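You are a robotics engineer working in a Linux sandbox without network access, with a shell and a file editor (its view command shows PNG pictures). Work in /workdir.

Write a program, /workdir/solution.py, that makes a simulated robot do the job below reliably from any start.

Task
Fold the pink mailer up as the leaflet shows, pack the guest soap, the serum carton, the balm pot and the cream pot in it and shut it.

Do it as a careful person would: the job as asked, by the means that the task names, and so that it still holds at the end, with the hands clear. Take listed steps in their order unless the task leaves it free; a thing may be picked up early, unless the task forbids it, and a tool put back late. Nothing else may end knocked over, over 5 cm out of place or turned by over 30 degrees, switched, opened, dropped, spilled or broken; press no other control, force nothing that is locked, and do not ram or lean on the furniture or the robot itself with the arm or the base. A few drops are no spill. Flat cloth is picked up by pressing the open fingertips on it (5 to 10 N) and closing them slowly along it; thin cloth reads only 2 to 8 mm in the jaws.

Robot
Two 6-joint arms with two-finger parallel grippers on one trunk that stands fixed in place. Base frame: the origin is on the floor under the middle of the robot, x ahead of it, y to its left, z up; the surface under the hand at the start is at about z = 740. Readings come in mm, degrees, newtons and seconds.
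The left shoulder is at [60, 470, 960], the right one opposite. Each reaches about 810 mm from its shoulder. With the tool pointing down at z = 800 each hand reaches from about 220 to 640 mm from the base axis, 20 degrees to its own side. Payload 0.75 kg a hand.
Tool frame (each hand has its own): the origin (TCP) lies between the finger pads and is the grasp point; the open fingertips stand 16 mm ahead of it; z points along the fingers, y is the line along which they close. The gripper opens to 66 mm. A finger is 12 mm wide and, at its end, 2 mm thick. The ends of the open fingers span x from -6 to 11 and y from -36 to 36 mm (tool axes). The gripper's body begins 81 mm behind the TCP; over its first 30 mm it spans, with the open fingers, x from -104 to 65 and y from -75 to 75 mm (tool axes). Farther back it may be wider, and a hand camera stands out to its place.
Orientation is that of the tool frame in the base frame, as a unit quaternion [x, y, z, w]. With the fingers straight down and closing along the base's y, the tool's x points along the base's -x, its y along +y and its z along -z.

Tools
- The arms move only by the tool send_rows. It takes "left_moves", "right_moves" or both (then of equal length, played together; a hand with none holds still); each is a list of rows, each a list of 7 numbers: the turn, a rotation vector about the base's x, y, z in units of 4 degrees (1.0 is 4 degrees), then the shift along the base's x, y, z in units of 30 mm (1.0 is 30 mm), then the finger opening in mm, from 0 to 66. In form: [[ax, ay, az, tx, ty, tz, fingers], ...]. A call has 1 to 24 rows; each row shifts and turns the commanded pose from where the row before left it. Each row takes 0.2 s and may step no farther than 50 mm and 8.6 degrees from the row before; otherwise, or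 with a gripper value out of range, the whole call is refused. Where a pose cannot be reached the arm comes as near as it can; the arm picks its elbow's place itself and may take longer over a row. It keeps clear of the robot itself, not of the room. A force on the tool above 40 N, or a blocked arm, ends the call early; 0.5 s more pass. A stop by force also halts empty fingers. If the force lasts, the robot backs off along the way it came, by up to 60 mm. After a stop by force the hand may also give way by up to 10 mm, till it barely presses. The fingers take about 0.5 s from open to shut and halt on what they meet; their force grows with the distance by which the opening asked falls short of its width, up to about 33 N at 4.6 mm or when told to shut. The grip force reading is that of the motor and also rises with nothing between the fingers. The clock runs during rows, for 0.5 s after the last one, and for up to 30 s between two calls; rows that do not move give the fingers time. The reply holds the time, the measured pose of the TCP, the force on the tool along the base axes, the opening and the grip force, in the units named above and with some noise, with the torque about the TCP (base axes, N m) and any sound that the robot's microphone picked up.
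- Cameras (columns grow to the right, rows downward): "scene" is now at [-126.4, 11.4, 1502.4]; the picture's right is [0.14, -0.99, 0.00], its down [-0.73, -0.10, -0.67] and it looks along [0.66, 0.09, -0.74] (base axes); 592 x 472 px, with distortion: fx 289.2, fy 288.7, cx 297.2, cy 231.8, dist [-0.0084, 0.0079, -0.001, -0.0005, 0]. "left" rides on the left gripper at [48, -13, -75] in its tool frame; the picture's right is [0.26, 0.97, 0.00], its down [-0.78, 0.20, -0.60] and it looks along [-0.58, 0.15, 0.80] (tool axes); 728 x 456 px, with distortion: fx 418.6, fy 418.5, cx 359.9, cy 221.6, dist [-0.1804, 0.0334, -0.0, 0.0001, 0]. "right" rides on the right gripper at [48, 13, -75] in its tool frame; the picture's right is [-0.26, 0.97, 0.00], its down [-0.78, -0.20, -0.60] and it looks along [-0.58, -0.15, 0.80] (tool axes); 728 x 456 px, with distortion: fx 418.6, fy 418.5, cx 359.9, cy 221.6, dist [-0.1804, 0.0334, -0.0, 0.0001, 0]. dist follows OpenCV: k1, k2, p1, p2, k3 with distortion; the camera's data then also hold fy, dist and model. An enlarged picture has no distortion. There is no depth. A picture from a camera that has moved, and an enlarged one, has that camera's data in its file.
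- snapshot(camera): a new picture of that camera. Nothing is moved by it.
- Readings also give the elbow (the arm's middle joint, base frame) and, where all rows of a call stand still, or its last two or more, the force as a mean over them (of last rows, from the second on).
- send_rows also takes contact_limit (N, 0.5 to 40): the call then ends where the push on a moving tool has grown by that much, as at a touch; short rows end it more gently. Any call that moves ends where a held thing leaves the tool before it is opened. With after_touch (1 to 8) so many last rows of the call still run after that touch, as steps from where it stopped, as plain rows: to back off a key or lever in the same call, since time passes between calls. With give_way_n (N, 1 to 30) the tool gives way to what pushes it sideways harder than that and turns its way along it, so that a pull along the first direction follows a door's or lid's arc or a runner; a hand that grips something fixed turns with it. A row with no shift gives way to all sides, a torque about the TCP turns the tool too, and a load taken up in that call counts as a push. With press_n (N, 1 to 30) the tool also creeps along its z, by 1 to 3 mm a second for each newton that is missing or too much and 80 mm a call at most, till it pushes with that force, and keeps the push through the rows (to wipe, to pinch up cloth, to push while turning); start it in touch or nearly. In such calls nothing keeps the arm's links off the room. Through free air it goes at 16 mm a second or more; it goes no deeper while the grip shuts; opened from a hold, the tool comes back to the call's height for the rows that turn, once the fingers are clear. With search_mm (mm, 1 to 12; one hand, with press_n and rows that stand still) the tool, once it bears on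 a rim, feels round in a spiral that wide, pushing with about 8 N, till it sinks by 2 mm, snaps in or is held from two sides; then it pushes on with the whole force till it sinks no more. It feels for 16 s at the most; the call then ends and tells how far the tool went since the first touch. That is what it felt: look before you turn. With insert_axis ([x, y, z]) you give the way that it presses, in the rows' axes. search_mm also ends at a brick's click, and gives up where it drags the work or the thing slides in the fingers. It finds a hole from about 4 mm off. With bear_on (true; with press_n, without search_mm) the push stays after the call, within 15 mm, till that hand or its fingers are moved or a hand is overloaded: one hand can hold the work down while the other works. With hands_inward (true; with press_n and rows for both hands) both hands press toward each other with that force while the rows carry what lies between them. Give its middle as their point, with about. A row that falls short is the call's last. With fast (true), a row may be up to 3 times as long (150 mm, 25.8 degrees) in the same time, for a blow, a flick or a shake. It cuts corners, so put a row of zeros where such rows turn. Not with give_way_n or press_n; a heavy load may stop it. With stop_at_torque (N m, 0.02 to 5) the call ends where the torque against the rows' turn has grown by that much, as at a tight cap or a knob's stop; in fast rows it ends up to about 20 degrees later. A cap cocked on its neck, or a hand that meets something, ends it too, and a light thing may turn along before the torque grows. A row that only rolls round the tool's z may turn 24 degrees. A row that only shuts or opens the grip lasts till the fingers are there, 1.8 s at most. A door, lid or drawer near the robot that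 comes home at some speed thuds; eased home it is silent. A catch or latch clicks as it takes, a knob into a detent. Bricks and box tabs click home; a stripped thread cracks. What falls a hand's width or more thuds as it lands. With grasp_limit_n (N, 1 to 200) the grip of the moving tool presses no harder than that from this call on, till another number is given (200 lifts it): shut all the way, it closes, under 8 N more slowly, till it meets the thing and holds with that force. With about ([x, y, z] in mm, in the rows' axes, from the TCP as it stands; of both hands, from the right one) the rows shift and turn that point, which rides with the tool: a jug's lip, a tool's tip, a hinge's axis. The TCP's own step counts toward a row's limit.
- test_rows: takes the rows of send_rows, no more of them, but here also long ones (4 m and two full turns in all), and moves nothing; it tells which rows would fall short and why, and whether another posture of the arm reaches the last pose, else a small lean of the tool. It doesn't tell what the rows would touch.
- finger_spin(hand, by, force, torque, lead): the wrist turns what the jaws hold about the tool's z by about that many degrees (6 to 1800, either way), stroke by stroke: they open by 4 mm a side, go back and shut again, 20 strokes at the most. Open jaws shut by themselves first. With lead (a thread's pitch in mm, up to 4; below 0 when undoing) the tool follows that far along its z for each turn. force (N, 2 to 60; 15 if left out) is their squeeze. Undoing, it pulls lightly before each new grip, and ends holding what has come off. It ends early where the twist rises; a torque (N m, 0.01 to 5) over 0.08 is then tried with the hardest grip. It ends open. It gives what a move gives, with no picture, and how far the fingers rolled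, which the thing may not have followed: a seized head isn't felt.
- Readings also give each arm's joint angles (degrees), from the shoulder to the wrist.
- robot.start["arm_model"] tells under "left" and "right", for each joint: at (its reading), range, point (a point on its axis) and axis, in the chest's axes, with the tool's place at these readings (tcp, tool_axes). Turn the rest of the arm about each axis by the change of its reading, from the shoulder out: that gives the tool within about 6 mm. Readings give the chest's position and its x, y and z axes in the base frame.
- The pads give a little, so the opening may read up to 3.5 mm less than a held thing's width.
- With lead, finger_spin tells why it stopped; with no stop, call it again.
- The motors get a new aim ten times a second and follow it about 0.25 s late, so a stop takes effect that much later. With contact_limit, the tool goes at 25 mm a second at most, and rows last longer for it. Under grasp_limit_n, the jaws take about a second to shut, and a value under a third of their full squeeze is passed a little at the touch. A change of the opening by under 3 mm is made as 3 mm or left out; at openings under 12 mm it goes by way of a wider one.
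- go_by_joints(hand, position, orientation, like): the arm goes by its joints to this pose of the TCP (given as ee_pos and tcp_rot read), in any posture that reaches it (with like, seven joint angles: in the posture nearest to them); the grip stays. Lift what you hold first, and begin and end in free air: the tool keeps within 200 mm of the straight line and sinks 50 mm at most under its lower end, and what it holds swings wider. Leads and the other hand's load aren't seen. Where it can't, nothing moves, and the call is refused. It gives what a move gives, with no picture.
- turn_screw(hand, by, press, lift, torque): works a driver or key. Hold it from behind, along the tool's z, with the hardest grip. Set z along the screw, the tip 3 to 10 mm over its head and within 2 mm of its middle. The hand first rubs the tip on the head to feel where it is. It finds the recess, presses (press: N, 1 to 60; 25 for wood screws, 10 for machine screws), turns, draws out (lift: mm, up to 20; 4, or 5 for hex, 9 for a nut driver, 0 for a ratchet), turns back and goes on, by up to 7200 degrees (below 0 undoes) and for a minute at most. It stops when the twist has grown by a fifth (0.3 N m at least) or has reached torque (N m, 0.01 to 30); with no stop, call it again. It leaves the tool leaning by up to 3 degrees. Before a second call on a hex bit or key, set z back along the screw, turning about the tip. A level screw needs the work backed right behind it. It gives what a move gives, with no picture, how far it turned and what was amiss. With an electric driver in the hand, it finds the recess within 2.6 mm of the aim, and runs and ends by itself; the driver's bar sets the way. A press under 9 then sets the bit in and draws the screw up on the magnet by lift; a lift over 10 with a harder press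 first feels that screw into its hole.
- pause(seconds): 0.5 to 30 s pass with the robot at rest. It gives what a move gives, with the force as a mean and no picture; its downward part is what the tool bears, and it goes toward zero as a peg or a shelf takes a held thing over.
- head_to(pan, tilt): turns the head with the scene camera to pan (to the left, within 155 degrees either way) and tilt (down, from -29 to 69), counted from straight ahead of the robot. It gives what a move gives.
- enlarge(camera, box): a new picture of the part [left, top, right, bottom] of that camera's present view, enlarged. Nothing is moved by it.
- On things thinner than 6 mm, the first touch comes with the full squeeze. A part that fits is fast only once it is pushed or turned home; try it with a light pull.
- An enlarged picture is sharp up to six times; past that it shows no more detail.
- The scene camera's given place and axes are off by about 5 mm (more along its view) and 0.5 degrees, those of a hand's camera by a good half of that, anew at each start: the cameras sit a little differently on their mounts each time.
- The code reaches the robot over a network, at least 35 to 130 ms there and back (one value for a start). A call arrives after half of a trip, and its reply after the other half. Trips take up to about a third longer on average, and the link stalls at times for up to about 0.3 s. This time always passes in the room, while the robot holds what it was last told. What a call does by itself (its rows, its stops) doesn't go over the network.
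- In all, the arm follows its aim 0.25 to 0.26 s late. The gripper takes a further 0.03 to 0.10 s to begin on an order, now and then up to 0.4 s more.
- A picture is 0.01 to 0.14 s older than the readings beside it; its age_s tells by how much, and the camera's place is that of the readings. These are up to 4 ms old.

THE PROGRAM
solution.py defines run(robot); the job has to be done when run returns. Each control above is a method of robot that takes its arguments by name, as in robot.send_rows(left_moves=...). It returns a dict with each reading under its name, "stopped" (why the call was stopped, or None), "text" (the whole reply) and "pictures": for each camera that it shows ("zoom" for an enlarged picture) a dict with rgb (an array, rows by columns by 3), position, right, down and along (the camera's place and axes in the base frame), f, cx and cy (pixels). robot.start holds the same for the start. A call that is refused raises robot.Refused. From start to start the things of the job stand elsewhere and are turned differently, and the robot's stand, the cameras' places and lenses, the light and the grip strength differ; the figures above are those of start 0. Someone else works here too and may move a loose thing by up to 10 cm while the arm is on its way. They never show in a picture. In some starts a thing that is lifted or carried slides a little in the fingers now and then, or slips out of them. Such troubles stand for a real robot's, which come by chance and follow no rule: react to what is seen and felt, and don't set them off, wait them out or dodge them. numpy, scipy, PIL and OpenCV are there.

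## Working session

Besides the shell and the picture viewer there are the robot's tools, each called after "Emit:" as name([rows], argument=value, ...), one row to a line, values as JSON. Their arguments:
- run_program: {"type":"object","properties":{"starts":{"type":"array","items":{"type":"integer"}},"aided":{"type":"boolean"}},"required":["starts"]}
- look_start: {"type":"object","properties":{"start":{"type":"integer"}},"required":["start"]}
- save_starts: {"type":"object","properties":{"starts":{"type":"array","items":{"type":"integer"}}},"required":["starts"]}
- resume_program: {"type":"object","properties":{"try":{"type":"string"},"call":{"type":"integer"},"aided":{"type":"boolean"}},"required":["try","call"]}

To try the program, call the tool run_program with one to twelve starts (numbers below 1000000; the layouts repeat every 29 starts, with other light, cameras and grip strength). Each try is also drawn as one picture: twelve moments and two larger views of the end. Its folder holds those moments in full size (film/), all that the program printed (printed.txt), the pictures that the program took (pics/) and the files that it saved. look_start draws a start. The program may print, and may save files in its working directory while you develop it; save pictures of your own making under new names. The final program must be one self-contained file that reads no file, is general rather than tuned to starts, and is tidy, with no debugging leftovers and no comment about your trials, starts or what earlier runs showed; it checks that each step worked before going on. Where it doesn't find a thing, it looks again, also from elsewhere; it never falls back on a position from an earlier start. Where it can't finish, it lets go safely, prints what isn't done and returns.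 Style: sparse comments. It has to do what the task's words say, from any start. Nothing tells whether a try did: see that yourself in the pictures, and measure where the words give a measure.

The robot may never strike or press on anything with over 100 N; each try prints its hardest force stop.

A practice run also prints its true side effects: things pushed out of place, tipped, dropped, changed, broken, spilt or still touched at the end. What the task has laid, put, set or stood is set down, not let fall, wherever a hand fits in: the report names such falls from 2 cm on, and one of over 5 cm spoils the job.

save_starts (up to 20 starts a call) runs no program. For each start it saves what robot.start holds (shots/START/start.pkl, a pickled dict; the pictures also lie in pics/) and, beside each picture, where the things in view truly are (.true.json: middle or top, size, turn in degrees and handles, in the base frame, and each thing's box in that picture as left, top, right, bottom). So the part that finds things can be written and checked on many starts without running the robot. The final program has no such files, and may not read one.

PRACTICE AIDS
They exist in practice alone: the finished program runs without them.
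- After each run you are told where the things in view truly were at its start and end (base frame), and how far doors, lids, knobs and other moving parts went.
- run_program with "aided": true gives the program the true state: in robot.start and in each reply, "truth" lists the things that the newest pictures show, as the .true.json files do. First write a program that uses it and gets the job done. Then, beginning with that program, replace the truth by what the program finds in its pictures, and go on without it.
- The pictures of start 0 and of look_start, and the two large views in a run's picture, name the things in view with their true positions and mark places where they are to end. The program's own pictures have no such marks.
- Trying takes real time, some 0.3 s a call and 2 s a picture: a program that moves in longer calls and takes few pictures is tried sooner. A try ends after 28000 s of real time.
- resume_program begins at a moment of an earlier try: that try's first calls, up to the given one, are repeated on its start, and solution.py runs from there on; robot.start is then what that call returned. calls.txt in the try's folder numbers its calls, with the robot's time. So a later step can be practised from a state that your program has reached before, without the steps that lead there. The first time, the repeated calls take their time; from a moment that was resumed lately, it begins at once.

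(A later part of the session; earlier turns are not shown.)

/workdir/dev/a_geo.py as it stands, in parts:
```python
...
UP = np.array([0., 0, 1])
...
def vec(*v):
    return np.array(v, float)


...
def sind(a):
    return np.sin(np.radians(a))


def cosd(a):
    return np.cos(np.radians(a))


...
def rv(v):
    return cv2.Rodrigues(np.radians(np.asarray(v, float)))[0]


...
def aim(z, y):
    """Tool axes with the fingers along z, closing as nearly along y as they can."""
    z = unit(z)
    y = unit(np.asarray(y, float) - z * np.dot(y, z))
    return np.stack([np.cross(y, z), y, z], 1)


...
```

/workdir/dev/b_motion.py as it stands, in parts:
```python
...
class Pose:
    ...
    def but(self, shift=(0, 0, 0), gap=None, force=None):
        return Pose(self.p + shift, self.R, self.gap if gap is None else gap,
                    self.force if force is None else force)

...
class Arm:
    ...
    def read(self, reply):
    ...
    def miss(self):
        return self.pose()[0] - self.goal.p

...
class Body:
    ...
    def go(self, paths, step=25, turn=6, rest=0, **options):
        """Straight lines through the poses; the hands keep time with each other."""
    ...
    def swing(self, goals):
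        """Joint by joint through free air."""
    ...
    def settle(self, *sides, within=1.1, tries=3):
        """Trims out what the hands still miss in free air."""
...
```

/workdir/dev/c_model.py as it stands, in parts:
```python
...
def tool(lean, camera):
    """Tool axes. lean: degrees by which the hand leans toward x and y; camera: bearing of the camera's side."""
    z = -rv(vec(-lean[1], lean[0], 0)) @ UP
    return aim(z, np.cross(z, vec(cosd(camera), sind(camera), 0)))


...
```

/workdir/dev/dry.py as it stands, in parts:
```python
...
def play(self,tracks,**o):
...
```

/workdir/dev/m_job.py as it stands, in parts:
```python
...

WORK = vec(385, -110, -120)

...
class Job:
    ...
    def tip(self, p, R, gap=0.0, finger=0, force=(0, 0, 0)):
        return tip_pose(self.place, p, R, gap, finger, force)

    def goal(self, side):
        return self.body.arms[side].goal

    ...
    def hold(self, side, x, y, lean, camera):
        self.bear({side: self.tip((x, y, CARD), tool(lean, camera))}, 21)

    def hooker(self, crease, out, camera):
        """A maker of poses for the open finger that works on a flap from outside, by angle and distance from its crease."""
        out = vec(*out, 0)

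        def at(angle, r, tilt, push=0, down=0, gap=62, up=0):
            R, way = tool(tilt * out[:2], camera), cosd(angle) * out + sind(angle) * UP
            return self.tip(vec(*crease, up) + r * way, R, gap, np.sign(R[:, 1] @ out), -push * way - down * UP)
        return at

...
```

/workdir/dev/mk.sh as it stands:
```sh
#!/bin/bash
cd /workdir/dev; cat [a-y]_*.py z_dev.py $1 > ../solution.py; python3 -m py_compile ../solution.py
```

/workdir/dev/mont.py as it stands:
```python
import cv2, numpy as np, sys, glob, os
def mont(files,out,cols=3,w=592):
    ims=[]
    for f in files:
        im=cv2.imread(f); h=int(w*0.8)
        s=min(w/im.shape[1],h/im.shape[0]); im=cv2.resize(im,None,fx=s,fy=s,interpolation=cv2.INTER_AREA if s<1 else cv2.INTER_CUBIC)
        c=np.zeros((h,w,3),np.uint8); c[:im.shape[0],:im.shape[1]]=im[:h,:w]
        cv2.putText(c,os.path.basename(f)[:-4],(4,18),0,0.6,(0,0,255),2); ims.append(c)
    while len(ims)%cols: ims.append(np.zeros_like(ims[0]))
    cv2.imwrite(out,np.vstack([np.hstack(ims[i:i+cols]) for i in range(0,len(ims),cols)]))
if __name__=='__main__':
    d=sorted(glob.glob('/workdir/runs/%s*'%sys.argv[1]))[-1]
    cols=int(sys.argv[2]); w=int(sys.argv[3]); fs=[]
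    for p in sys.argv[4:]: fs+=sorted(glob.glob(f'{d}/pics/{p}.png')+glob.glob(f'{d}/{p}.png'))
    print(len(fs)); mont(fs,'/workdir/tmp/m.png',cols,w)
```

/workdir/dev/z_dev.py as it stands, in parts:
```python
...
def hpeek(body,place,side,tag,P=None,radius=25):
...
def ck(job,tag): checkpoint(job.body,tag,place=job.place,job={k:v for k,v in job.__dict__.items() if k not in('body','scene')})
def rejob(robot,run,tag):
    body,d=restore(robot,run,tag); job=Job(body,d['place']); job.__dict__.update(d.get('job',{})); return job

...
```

```bash
cd /workdir/dev && python3 - <<'E'
s=open('m_job.py').read()
a=s.index("    def hooker(")
s=s[:a]+'''    def hooker(self, crease, out, camera, lean=(0, 0)):
        """A maker of poses for the open finger that works on a flap from outside, by angle and distance from its crease."""
        out = vec(*out, 0)

        def at(angle, r, tilt, push=0, down=0, gap=62, up=0):
            R = rv(tilt * np.cross(UP, out)) @ tool(lean, camera)
            way = cosd(angle) * out + sind(angle) * UP
            return self.tip(vec(*crease, up) + r * way, R, gap, np.sign(R[:, 1] @ out), -push * way - down * UP)
        return at

    def hook(self, side, at, r, tilt, push):
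        """Sets the finger on the table and against the edge at r, while the other hand holds against it.
        Tells by how much the finger stands off its aim."""
        body, other = self.body, OTHER[side]
        body.go({side: at(0, r + 4, tilt, up=7)}, rest=1)
        body.settle(side)
        body.go({side: [at(0, r + 4, tilt), at(0, r + 4, tilt, 0, 2), at(0, r - 1, tilt, 2, 3)]}, step=3)
        last, held = at(0, r - 1, tilt, push, 3), self.goal(other)
        body.go({side: last, other: held.but(force=held.force[2] * UP - .6 * last.force * vec(1, 1, 0))}, rest=2)
        return body.arms[side].miss() * vec(1, 1, 0)
'''
s=s.replace("WORK = vec","OTHER = {'left': 'right', 'right': 'left'}\nWORK = vec")
open('m_job.py','w').write(s)
E
cat > e11.py <<'E'
def run(robot):
    job=rejob(robot,'026','work'); body=job.body; L=lambda t:job.locate(t,150,(0,-40,30)); a=body.arms['left']
    job.hold('right',-12,8,(30,14),200); L('held')
    at=job.hooker((-22,-56.5),(0,-1),180); f=-np.sign(tool((0,0),180)[1,1])
    H=lambda t:hpeek(body,job.place,'left',t,(0,f*31,14),16)
    body.swing({'left':at(0,62,4,up=60)}); off=job.hook('left',at,57.8,4,8); H('hooked'); ck(job,'hook')
    body.play({'left':[at(x,57,4+x/4,7).but(off) for x in (0,4,10,20,32,45)]}); H('45')
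    body.go({'left':[at(55,48,18),at(65,45,20)]}); H('65'); 
    body.go({'left':[at(45,45,20),at(25,48,20),at(25,65,20)]}); L('flicked'); ck(job,'flick')
E
./mk.sh e11.py && python3 dry.py
```

```text
held | 
flicked | lslack=10#2 hands=22
end | 
```

```bash
cd /workdir; ls dev; cat dev/mk.sh dev/r.sh
```

```text
a_geo.py
b_motion.py
c_model.py
cam.py
d_vis.py
dry.py
e10.py
e11.py
e8.py
e9.py
e_cal.py
m_job.py
mk.sh
mont.py
o.sh
off.py
old
plot.py
r.sh
t1.py
t2.py
t3.py
z_dev.py
#!/bin/bash
cd /workdir/dev; cat [a-y]_*.py z_dev.py $1 > ../solution.py; python3 -m py_compile ../solution.py
#!/bin/bash
# last run's log (mailer line trimmed) and a montage
d=$(ls -d /workdir/runs/* | tail -1); n=$(basename $d | cut -c1-3); echo $d
cut -c1-${W:-230} $d/out.txt | sed "s/\.0,/,/g; s/, 74[12]\.0\]/]/; s/\.0 t0//; s/  */ /g; s/\. / /g; ${S:-}"; grep -v '^  ' $d/printed.txt | tail -n 2 | cut -c1-250
[ -n "$1" ] && cd /workdir && python3 dev/mont.py $n "$@" 2>&1 | tail -1
```

```bash
cd /workdir/dev; cat a_geo.py b_motion.py c_model.py
```

```text
import numpy as np
import cv2
from scipy.optimize import least_squares
from scipy.spatial.transform import Rotation

TABLE = 740.0
SIDE = {'left': 1, 'right': -1}
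DOWN = np.array([[-1., 0, 0], [0, 1, 0], [0, 0, -1]])
UP = np.array([0., 0, 1])


class Failed(Exception):
    pass


def vec(*v):
    return np.array(v, float)


def unit(v):
    return np.asarray(v, float) / np.linalg.norm(v)


def sind(a):
    return np.sin(np.radians(a))


def cosd(a):
    return np.cos(np.radians(a))


def atand(y, x):
    return np.degrees(np.arctan2(y, x))


def wrap(a, period=360):
    return (a + period / 2) % period - period / 2


def rv(v):
    return cv2.Rodrigues(np.radians(np.asarray(v, float)))[0]


def logr(R):
    return np.degrees(Rotation.from_matrix(R).as_rotvec())


def rx(a):
    c, s = cosd(a), sind(a)
    return np.array([[1, 0, 0], [0, c, -s], [0, s, c]])


def ry(a):
    c, s = cosd(a), sind(a)
    return np.array([[c, 0, s], [0, 1, 0], [-s, 0, c]])


def rz(a):
    c, s = cosd(a), sind(a)
    return np.array([[c, -s, 0], [s, c, 0], [0, 0, 1]])


def aim(z, y):
    """Tool axes with the fingers along z, closing as nearly along y as they can."""
    z = unit(z)
    y = unit(np.asarray(y, float) - z * np.dot(y, z))
    return np.stack([np.cross(y, z), y, z], 1)


# ---------------------------------------------------------------- kinematics

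LIMITS = np.array([[-175, 175], [-104, 70], [2, 178], [-175, 175], [-105, 126], [-175, 175]], float)
UPPER, FORE, HAND, CRANK = 305.85, 300.0, 199.7, 11.227


def shoulder(side):
    return vec(60, 470 * SIDE[side], 960)


def chain(side, q):
    """TCP, tool axes, and a point and the direction of each joint's axis."""
    S, R1 = shoulder(side), rz(q[0])
    R2 = R1 @ ry(q[1])
    R3 = R2 @ ry(q[2])
    R4 = R3 @ rz(q[3])
    R = R4 @ ry(q[4]) @ rz(q[5])
    E = S + R2 @ vec(59.55, 0, 300)
    W = E + FORE * R3[:, 2]
    return (W + HAND * R[:, 2], R, np.array([S, S, E, W, W, W]),
            np.array([UP, R1[:, 1], R1[:, 1], R3[:, 2], R4[:, 1], R[:, 2]]))


def fk(side, q):
    return chain(side, q)[:2]


def postures(side, p, R):
    W = p - HAND * R[:, 2] - shoulder(side)
    d = np.linalg.norm(W)
    if not 60 < d < UPPER + FORE - 1:
        return []
    q1 = atand(W[1], W[0])
    lift = np.degrees(np.arccos((UPPER ** 2 + d * d - FORE ** 2) / (2 * UPPER * d)))
    q2 = atand(np.hypot(W[0], W[1]), W[2]) - lift - CRANK
    q3 = np.degrees(np.arccos((d * d - UPPER ** 2 - FORE ** 2) / (2 * UPPER * FORE))) + CRANK
    M = (rz(q1) @ ry(q2 + q3)).T @ R
    q5 = np.degrees(np.arccos(np.clip(M[2, 2], -1, 1)))
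    return [vec(q1, q2, q3, atand(s * M[1, 2], s * M[0, 2]), s * q5, atand(s * M[2, 1], -s * M[2, 0]))
            for s in (1, -1)]


def slack(q):
    return np.minimum(q - LIMITS[:, 0], LIMITS[:, 1] - q).min()


def ik(side, p, R, like=None):
    found = postures(side, p, R)
    if not found:
        return None
    if like is None:
        return found[0]
    return min((like + wrap(q - like) for q in found), key=lambda q: np.abs(q - like).sum())


def gravity(side, q):
    p, R, P, A = chain(side, q)
    S, E, W = P[0], P[2], P[3]
    centres = np.array([S + .68 * (E - S), E + .35 * (W - E), E + .83 * (W - E), W + 45 * R[:, 2],
                        p + R @ vec(-22, 0, -105)])
    carried = np.triu(np.ones((6, 6)))[:, 1:] * vec(.83, .30, .37, .12, .59)
    arm = carried @ centres - carried.sum(1)[:, None] * P
    return 9.81e-3 * (A[:, 1] * arm[:, 0] - A[:, 0] * arm[:, 1])


# ---------------------------------------------------------------- motion

STIFFNESS = vec(1.3, 4.6, 3.96, 1.2, 1.7, 1e3)
PLAY = vec(.29, 0, 0, .08, .09, .3)
PLAY_PER_LOAD = vec(0, .105, .145, 0, 0, 0)
SAG = vec(0, -.18, -.18, -.7, -.45, 0)


class Pose:
    """A true pose of the TCP, the finger opening and the force that the tool is to exert."""

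    def __init__(self, p, R, gap=0.0, force=(0, 0, 0)):
        self.p, self.R, self.gap, self.force = np.array(p, float), R, gap, np.array(force, float)

    def but(self, shift=(0, 0, 0), gap=None, force=None):
        return Pose(self.p + shift, self.R, self.gap if gap is None else gap,
                    self.force if force is None else force)

    def toward(self, other, t):
        return Pose(self.p + t * (other.p - self.p), rv(t * logr(other.R @ self.R.T)) @ self.R,
                    self.gap + t * (other.gap - self.gap), self.force + t * (other.force - self.force))


class Arm:
    """Turns true poses into rows, allowing for the joints' offsets, sag, play and give."""

    def __init__(self, side, reply):
        self.side = side
        self.offset, self.mount = np.zeros(6), np.zeros(6)
        self.read(reply)
        self.resync()

    def read(self, reply):
        s = self.side
        self.read_pose = (vec(*reply[s + '_ee_pos']), Rotation.from_quat(reply[s + '_tcp_rot']).as_matrix())
        q = np.delete(reply[s + '_joint angles'], 2) * vec(-SIDE[s], 1, 1, -SIDE[s], 1, -SIDE[s])
        fine = ik(s, *self.read_pose, like=q)
        self.q = fine if fine is not None and np.abs(fine - q).max() < 1 else q
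        self.gap = reply[s + '_finger_gap']
        self.felt = vec(*reply[s + '_ft_force'])

    def resync(self, command=None):
        self.command = command or self.read_pose
        self.goal = Pose(*self.pose(), gap=float(np.clip(self.gap, 0, 66)))
        self.want, self.target = self.q.copy(), self.q.copy()
        self.way, self.bias = np.zeros(6), np.zeros(6)

    def pose(self):
        return fk(self.side, self.q + self.offset)

    def miss(self):
        return self.pose()[0] - self.goal.p

    def row(self, goal):
        q = ik(self.side, goal.p, goal.R, like=self.target + self.offset)
        if q is None or slack(q - self.offset) < 0:
            raise Failed('the %s arm cannot reach %s' % (self.side, goal.p.round()))
        _, _, P, A = chain(self.side, q)
        self.target = q - self.offset
        weight, push = gravity(self.side, q), np.cross(A, goal.p - P) @ goal.force / 1000
        want = self.target + push / STIFFNESS
        self.way, self.want = np.clip(self.way + (want - self.want) / .04, -1, 1), want
        play = PLAY + PLAY_PER_LOAD * np.abs(weight - push)
        p, R = fk(self.side, want + self.bias + SAG * weight + play * self.way)
        shift, turn = p - self.command[0], logr(R @ self.command[1].T)
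        part = min(1, 49 / (np.linalg.norm(shift) + 1e-9), 8.5 / (np.linalg.norm(turn) + 1e-9))
        self.command = (self.command[0] + part * shift, rv(part * turn) @ self.command[1])
        self.goal = goal
        return [*(part * turn / 4), *(part * shift / 30), float(np.clip(goal.gap, 0, 66))]

    def learn(self, gain=.3):
        """The robot's commanded pose drifts; a rest in free air shows where to."""
        (p, R), (p0, R0) = self.read_pose, fk(self.side, self.target + self.bias)
        self.command = (self.command[0] + gain * (p - p0), rv(gain * logr(R @ R0.T)) @ self.command[1])

    def trim(self):
        short = self.target - self.q
        self.bias += short * np.where(short * self.way > 0, .9, .4)
        self.want = self.want - short * (np.abs(short) > .06)


class Body:
    def __init__(self, robot):
        self.robot = robot
        self.reply = robot.start
        self.arms = {s: Arm(s, robot.start) for s in SIDE}

    def call(self, name, **args):
        reply = getattr(self.robot, name)(**args)
        if 'left_ee_pos' in reply:
            self.reply = reply
            for arm in self.arms.values():
                arm.read(reply)
        return reply

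    def look(self, camera, box=None):
        if box is None:
            return self.call('snapshot', camera=camera)['pictures'][camera]
        return self.call('enlarge', camera=camera, box=[int(b) for b in box])['pictures']['zoom']

    def play(self, tracks, **options):
        """Sends dense poses, one to a row."""
        count = max(len(t) for t in tracks.values())
        for first in range(0, count, 24):
            rows = {s + '_moves': [self.arms[s].row(t[min(i, len(t) - 1)])
                                   for i in range(first, min(count, first + 24))] for s, t in tracks.items()}
            reply = self.call('send_rows', **rows, **options)
            if reply['stopped'] or 'out of reach' in reply['text']:
                for s in tracks:
                    self.arms[s].resync()
                raise Failed(reply['stopped'] or [l for l in reply['text'].split('\n') if 'out of reach' in l][0])

    def go(self, paths, step=25, turn=6, rest=0, **options):
        """Straight lines through the poses; the hands keep time with each other."""
        paths = {s: [self.arms[s].goal] + (p if isinstance(p, list) else [p]) for s, p in paths.items()}
        tracks = {s: [] for s in paths}
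        for i in range(1, max(len(p) for p in paths.values())):
            legs = {s: (p[min(i - 1, len(p) - 1)], p[min(i, len(p) - 1)]) for s, p in paths.items()}
            n = max(max(1, np.linalg.norm(b.p - a.p) / step, np.linalg.norm(logr(b.R @ a.R.T)) / turn,
                        np.linalg.norm(b.force - a.force) / 5) for a, b in legs.values())
            n = int(np.ceil(n - 1e-6))
            for s, (a, b) in legs.items():
                tracks[s] += [a.toward(b, (k + 1) / n) for k in range(n)]
        self.play({s: t + t[-1:] * rest for s, t in tracks.items()}, **options)

    def swing(self, goals):
        """Joint by joint through free air."""
        ends = {s: (self.arms[s].target + self.arms[s].offset, ik(s, g.p, g.R)) for s, g in goals.items()}
        if any(b is None for a, b in ends.values()):
            raise Failed('a place is out of reach')
        n = 1
        while True:
            tracks = {s: [Pose(*fk(s, a + (b - a) * k / n), goals[s].gap) for k in range(n + 1)]
                      for s, (a, b) in ends.items()}
            if all(np.linalg.norm(v.p - u.p) < 36 and np.linalg.norm(logr(v.R @ u.R.T)) < 7.5
                   for t in tracks.values() for u, v in zip(t, t[1:])):
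                break
            n += 1 + n // 8
        for s in goals:
            self.arms[s].bias[:] = 0
        self.play({s: t[1:] + t[-1:] for s, t in tracks.items()})
        for s in goals:
            self.arms[s].learn()

    def settle(self, *sides, within=1.1, tries=3):
        """Trims out what the hands still miss in free air."""
        for _ in range(tries):
            off = [self.arms[s] for s in sides if np.linalg.norm(self.arms[s].miss()) > within]
            if not off:
                break
            for arm in off:
                arm.trim()
            self.play({arm.side: [arm.goal] * 2 for arm in off})

    def home(self, side, pose):
        """Goes there by an absolute command, so that the commanded pose is known from now on."""
        self.call('go_by_joints', hand=side, position=pose.p.tolist(),
                  orientation=Rotation.from_matrix(pose.R).as_quat().tolist())
        self.arms[side].resync((pose.p, pose.R))


# ---------------------------------------------------------------- the mailer
# Its frame: origin under the middle of the base, x along it to the right, y to the back.

CARD = 2.8


def mirrored(half):
    return half + [(-x, y) for x, y in half[::-1]]


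def panels():
    """name: (parent, a point of the crease, the way out from it, outline), all in the flat blank."""
    ear = [(90, 60.1), (138.8, 60.1), (142.5, 63.8), (142.5, 96.6), (117.7, 110.5), (90, 112.2)]
    found = {
        'base': (None, (0, 0), (0, 1), mirrored([(93.3, -56.5), (93.3, 56.5)])),
        'front': ('base', (0, -56.5), (0, -1),
                  mirrored([(90, -56.5), (90, -114.3), (11, -114.3), (9.5, -108.8), (5.5, -104.8), (.1, -103.3)])),
        'back': ('base', (0, 56.5), (0, 1), mirrored([(90, 56.5), (90, 114.7)])),
        'lid': ('back', (0, 114.7), (0, 1), mirrored([(82.3, 114.7), (82.3, 223.9)])),
        'tuck': ('lid', (0, 223.9), (0, 1),
                 mirrored([(77.4, 223.9), (77.4, 254), (75.7, 262.3), (70.6, 269.7), (64, 274), (55.5, 275.8)]))}
    for side, k in SIDE.items():
        for name, parent, crease, outline in (
                ('front ear', 'front', 90, [(x, -y) for x, y in ear]),
                ('back ear', 'back', 90, ear),
                ('outer', 'base', 93.3, [(93.3, -57.8), (151.4, -57.8), (151.4, 57.8), (93.3, 57.8)]),
                ('top', side + ' outer', 151.4, [(151.4, -53.9), (158.2, -53.6), (158.2, 53.6), (151.4, 53.9)]),
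                ('inner', side + ' top', 158.2, [(158.2, -53.6), (214.4, -50.6), (214.4, 50.6), (158.2, 53.6)]),
                ('wing', 'lid', 82.3, [(82.3, 117.8), (90.2, 119), (98.5, 122.9), (107, 129.5), (115, 138.4),
                                       (123, 149.7), (131, 163.5), (131, 200.1), (82.3, 217.2)])):
            found[side + ' ' + name] = (parent, (-k * crease, 0), (-k, 0), [(-k * x, y) for x, y in outline])
    return found


PANELS = panels()


def fold(angles):
    """For each panel, the turn and shift that take it from the flat blank to its place."""
    frames = {}
    for name, (parent, crease, out, _) in PANELS.items():
        if parent is None:
            frames[name] = (np.eye(3), np.zeros(3))
            continue
        R0, t0 = frames[parent]
        R, c = rv(angles.get(name, 0) * vec(out[1], -out[0], 0)), vec(*crease, CARD / 2)
        frames[name] = (R0 @ R, t0 + R0 @ (c - R @ c))
    return frames


def frame(place):
    return rz(place[2]), vec(place[0], place[1], TABLE)


def tool(lean, camera):
    """Tool axes. lean: degrees by which the hand leans toward x and y; camera: bearing of the camera's side."""
    z = -rv(vec(-lean[1], lean[0], 0)) @ UP
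    return aim(z, np.cross(z, vec(cosd(camera), sind(camera), 0)))


def tip_pose(place, p, R, gap=0.0, finger=0, force=(0, 0, 0)):
    """The pose that puts a fingertip (-1, 1: by the tool's y; 0: between them) at p of the mailer's frame."""
    M, origin = frame(place)
    return Pose(origin + M @ (vec(*p) - R @ vec(0, finger * (gap / 2 + .5), 16.5)), M @ R, gap, M @ vec(*force))
```

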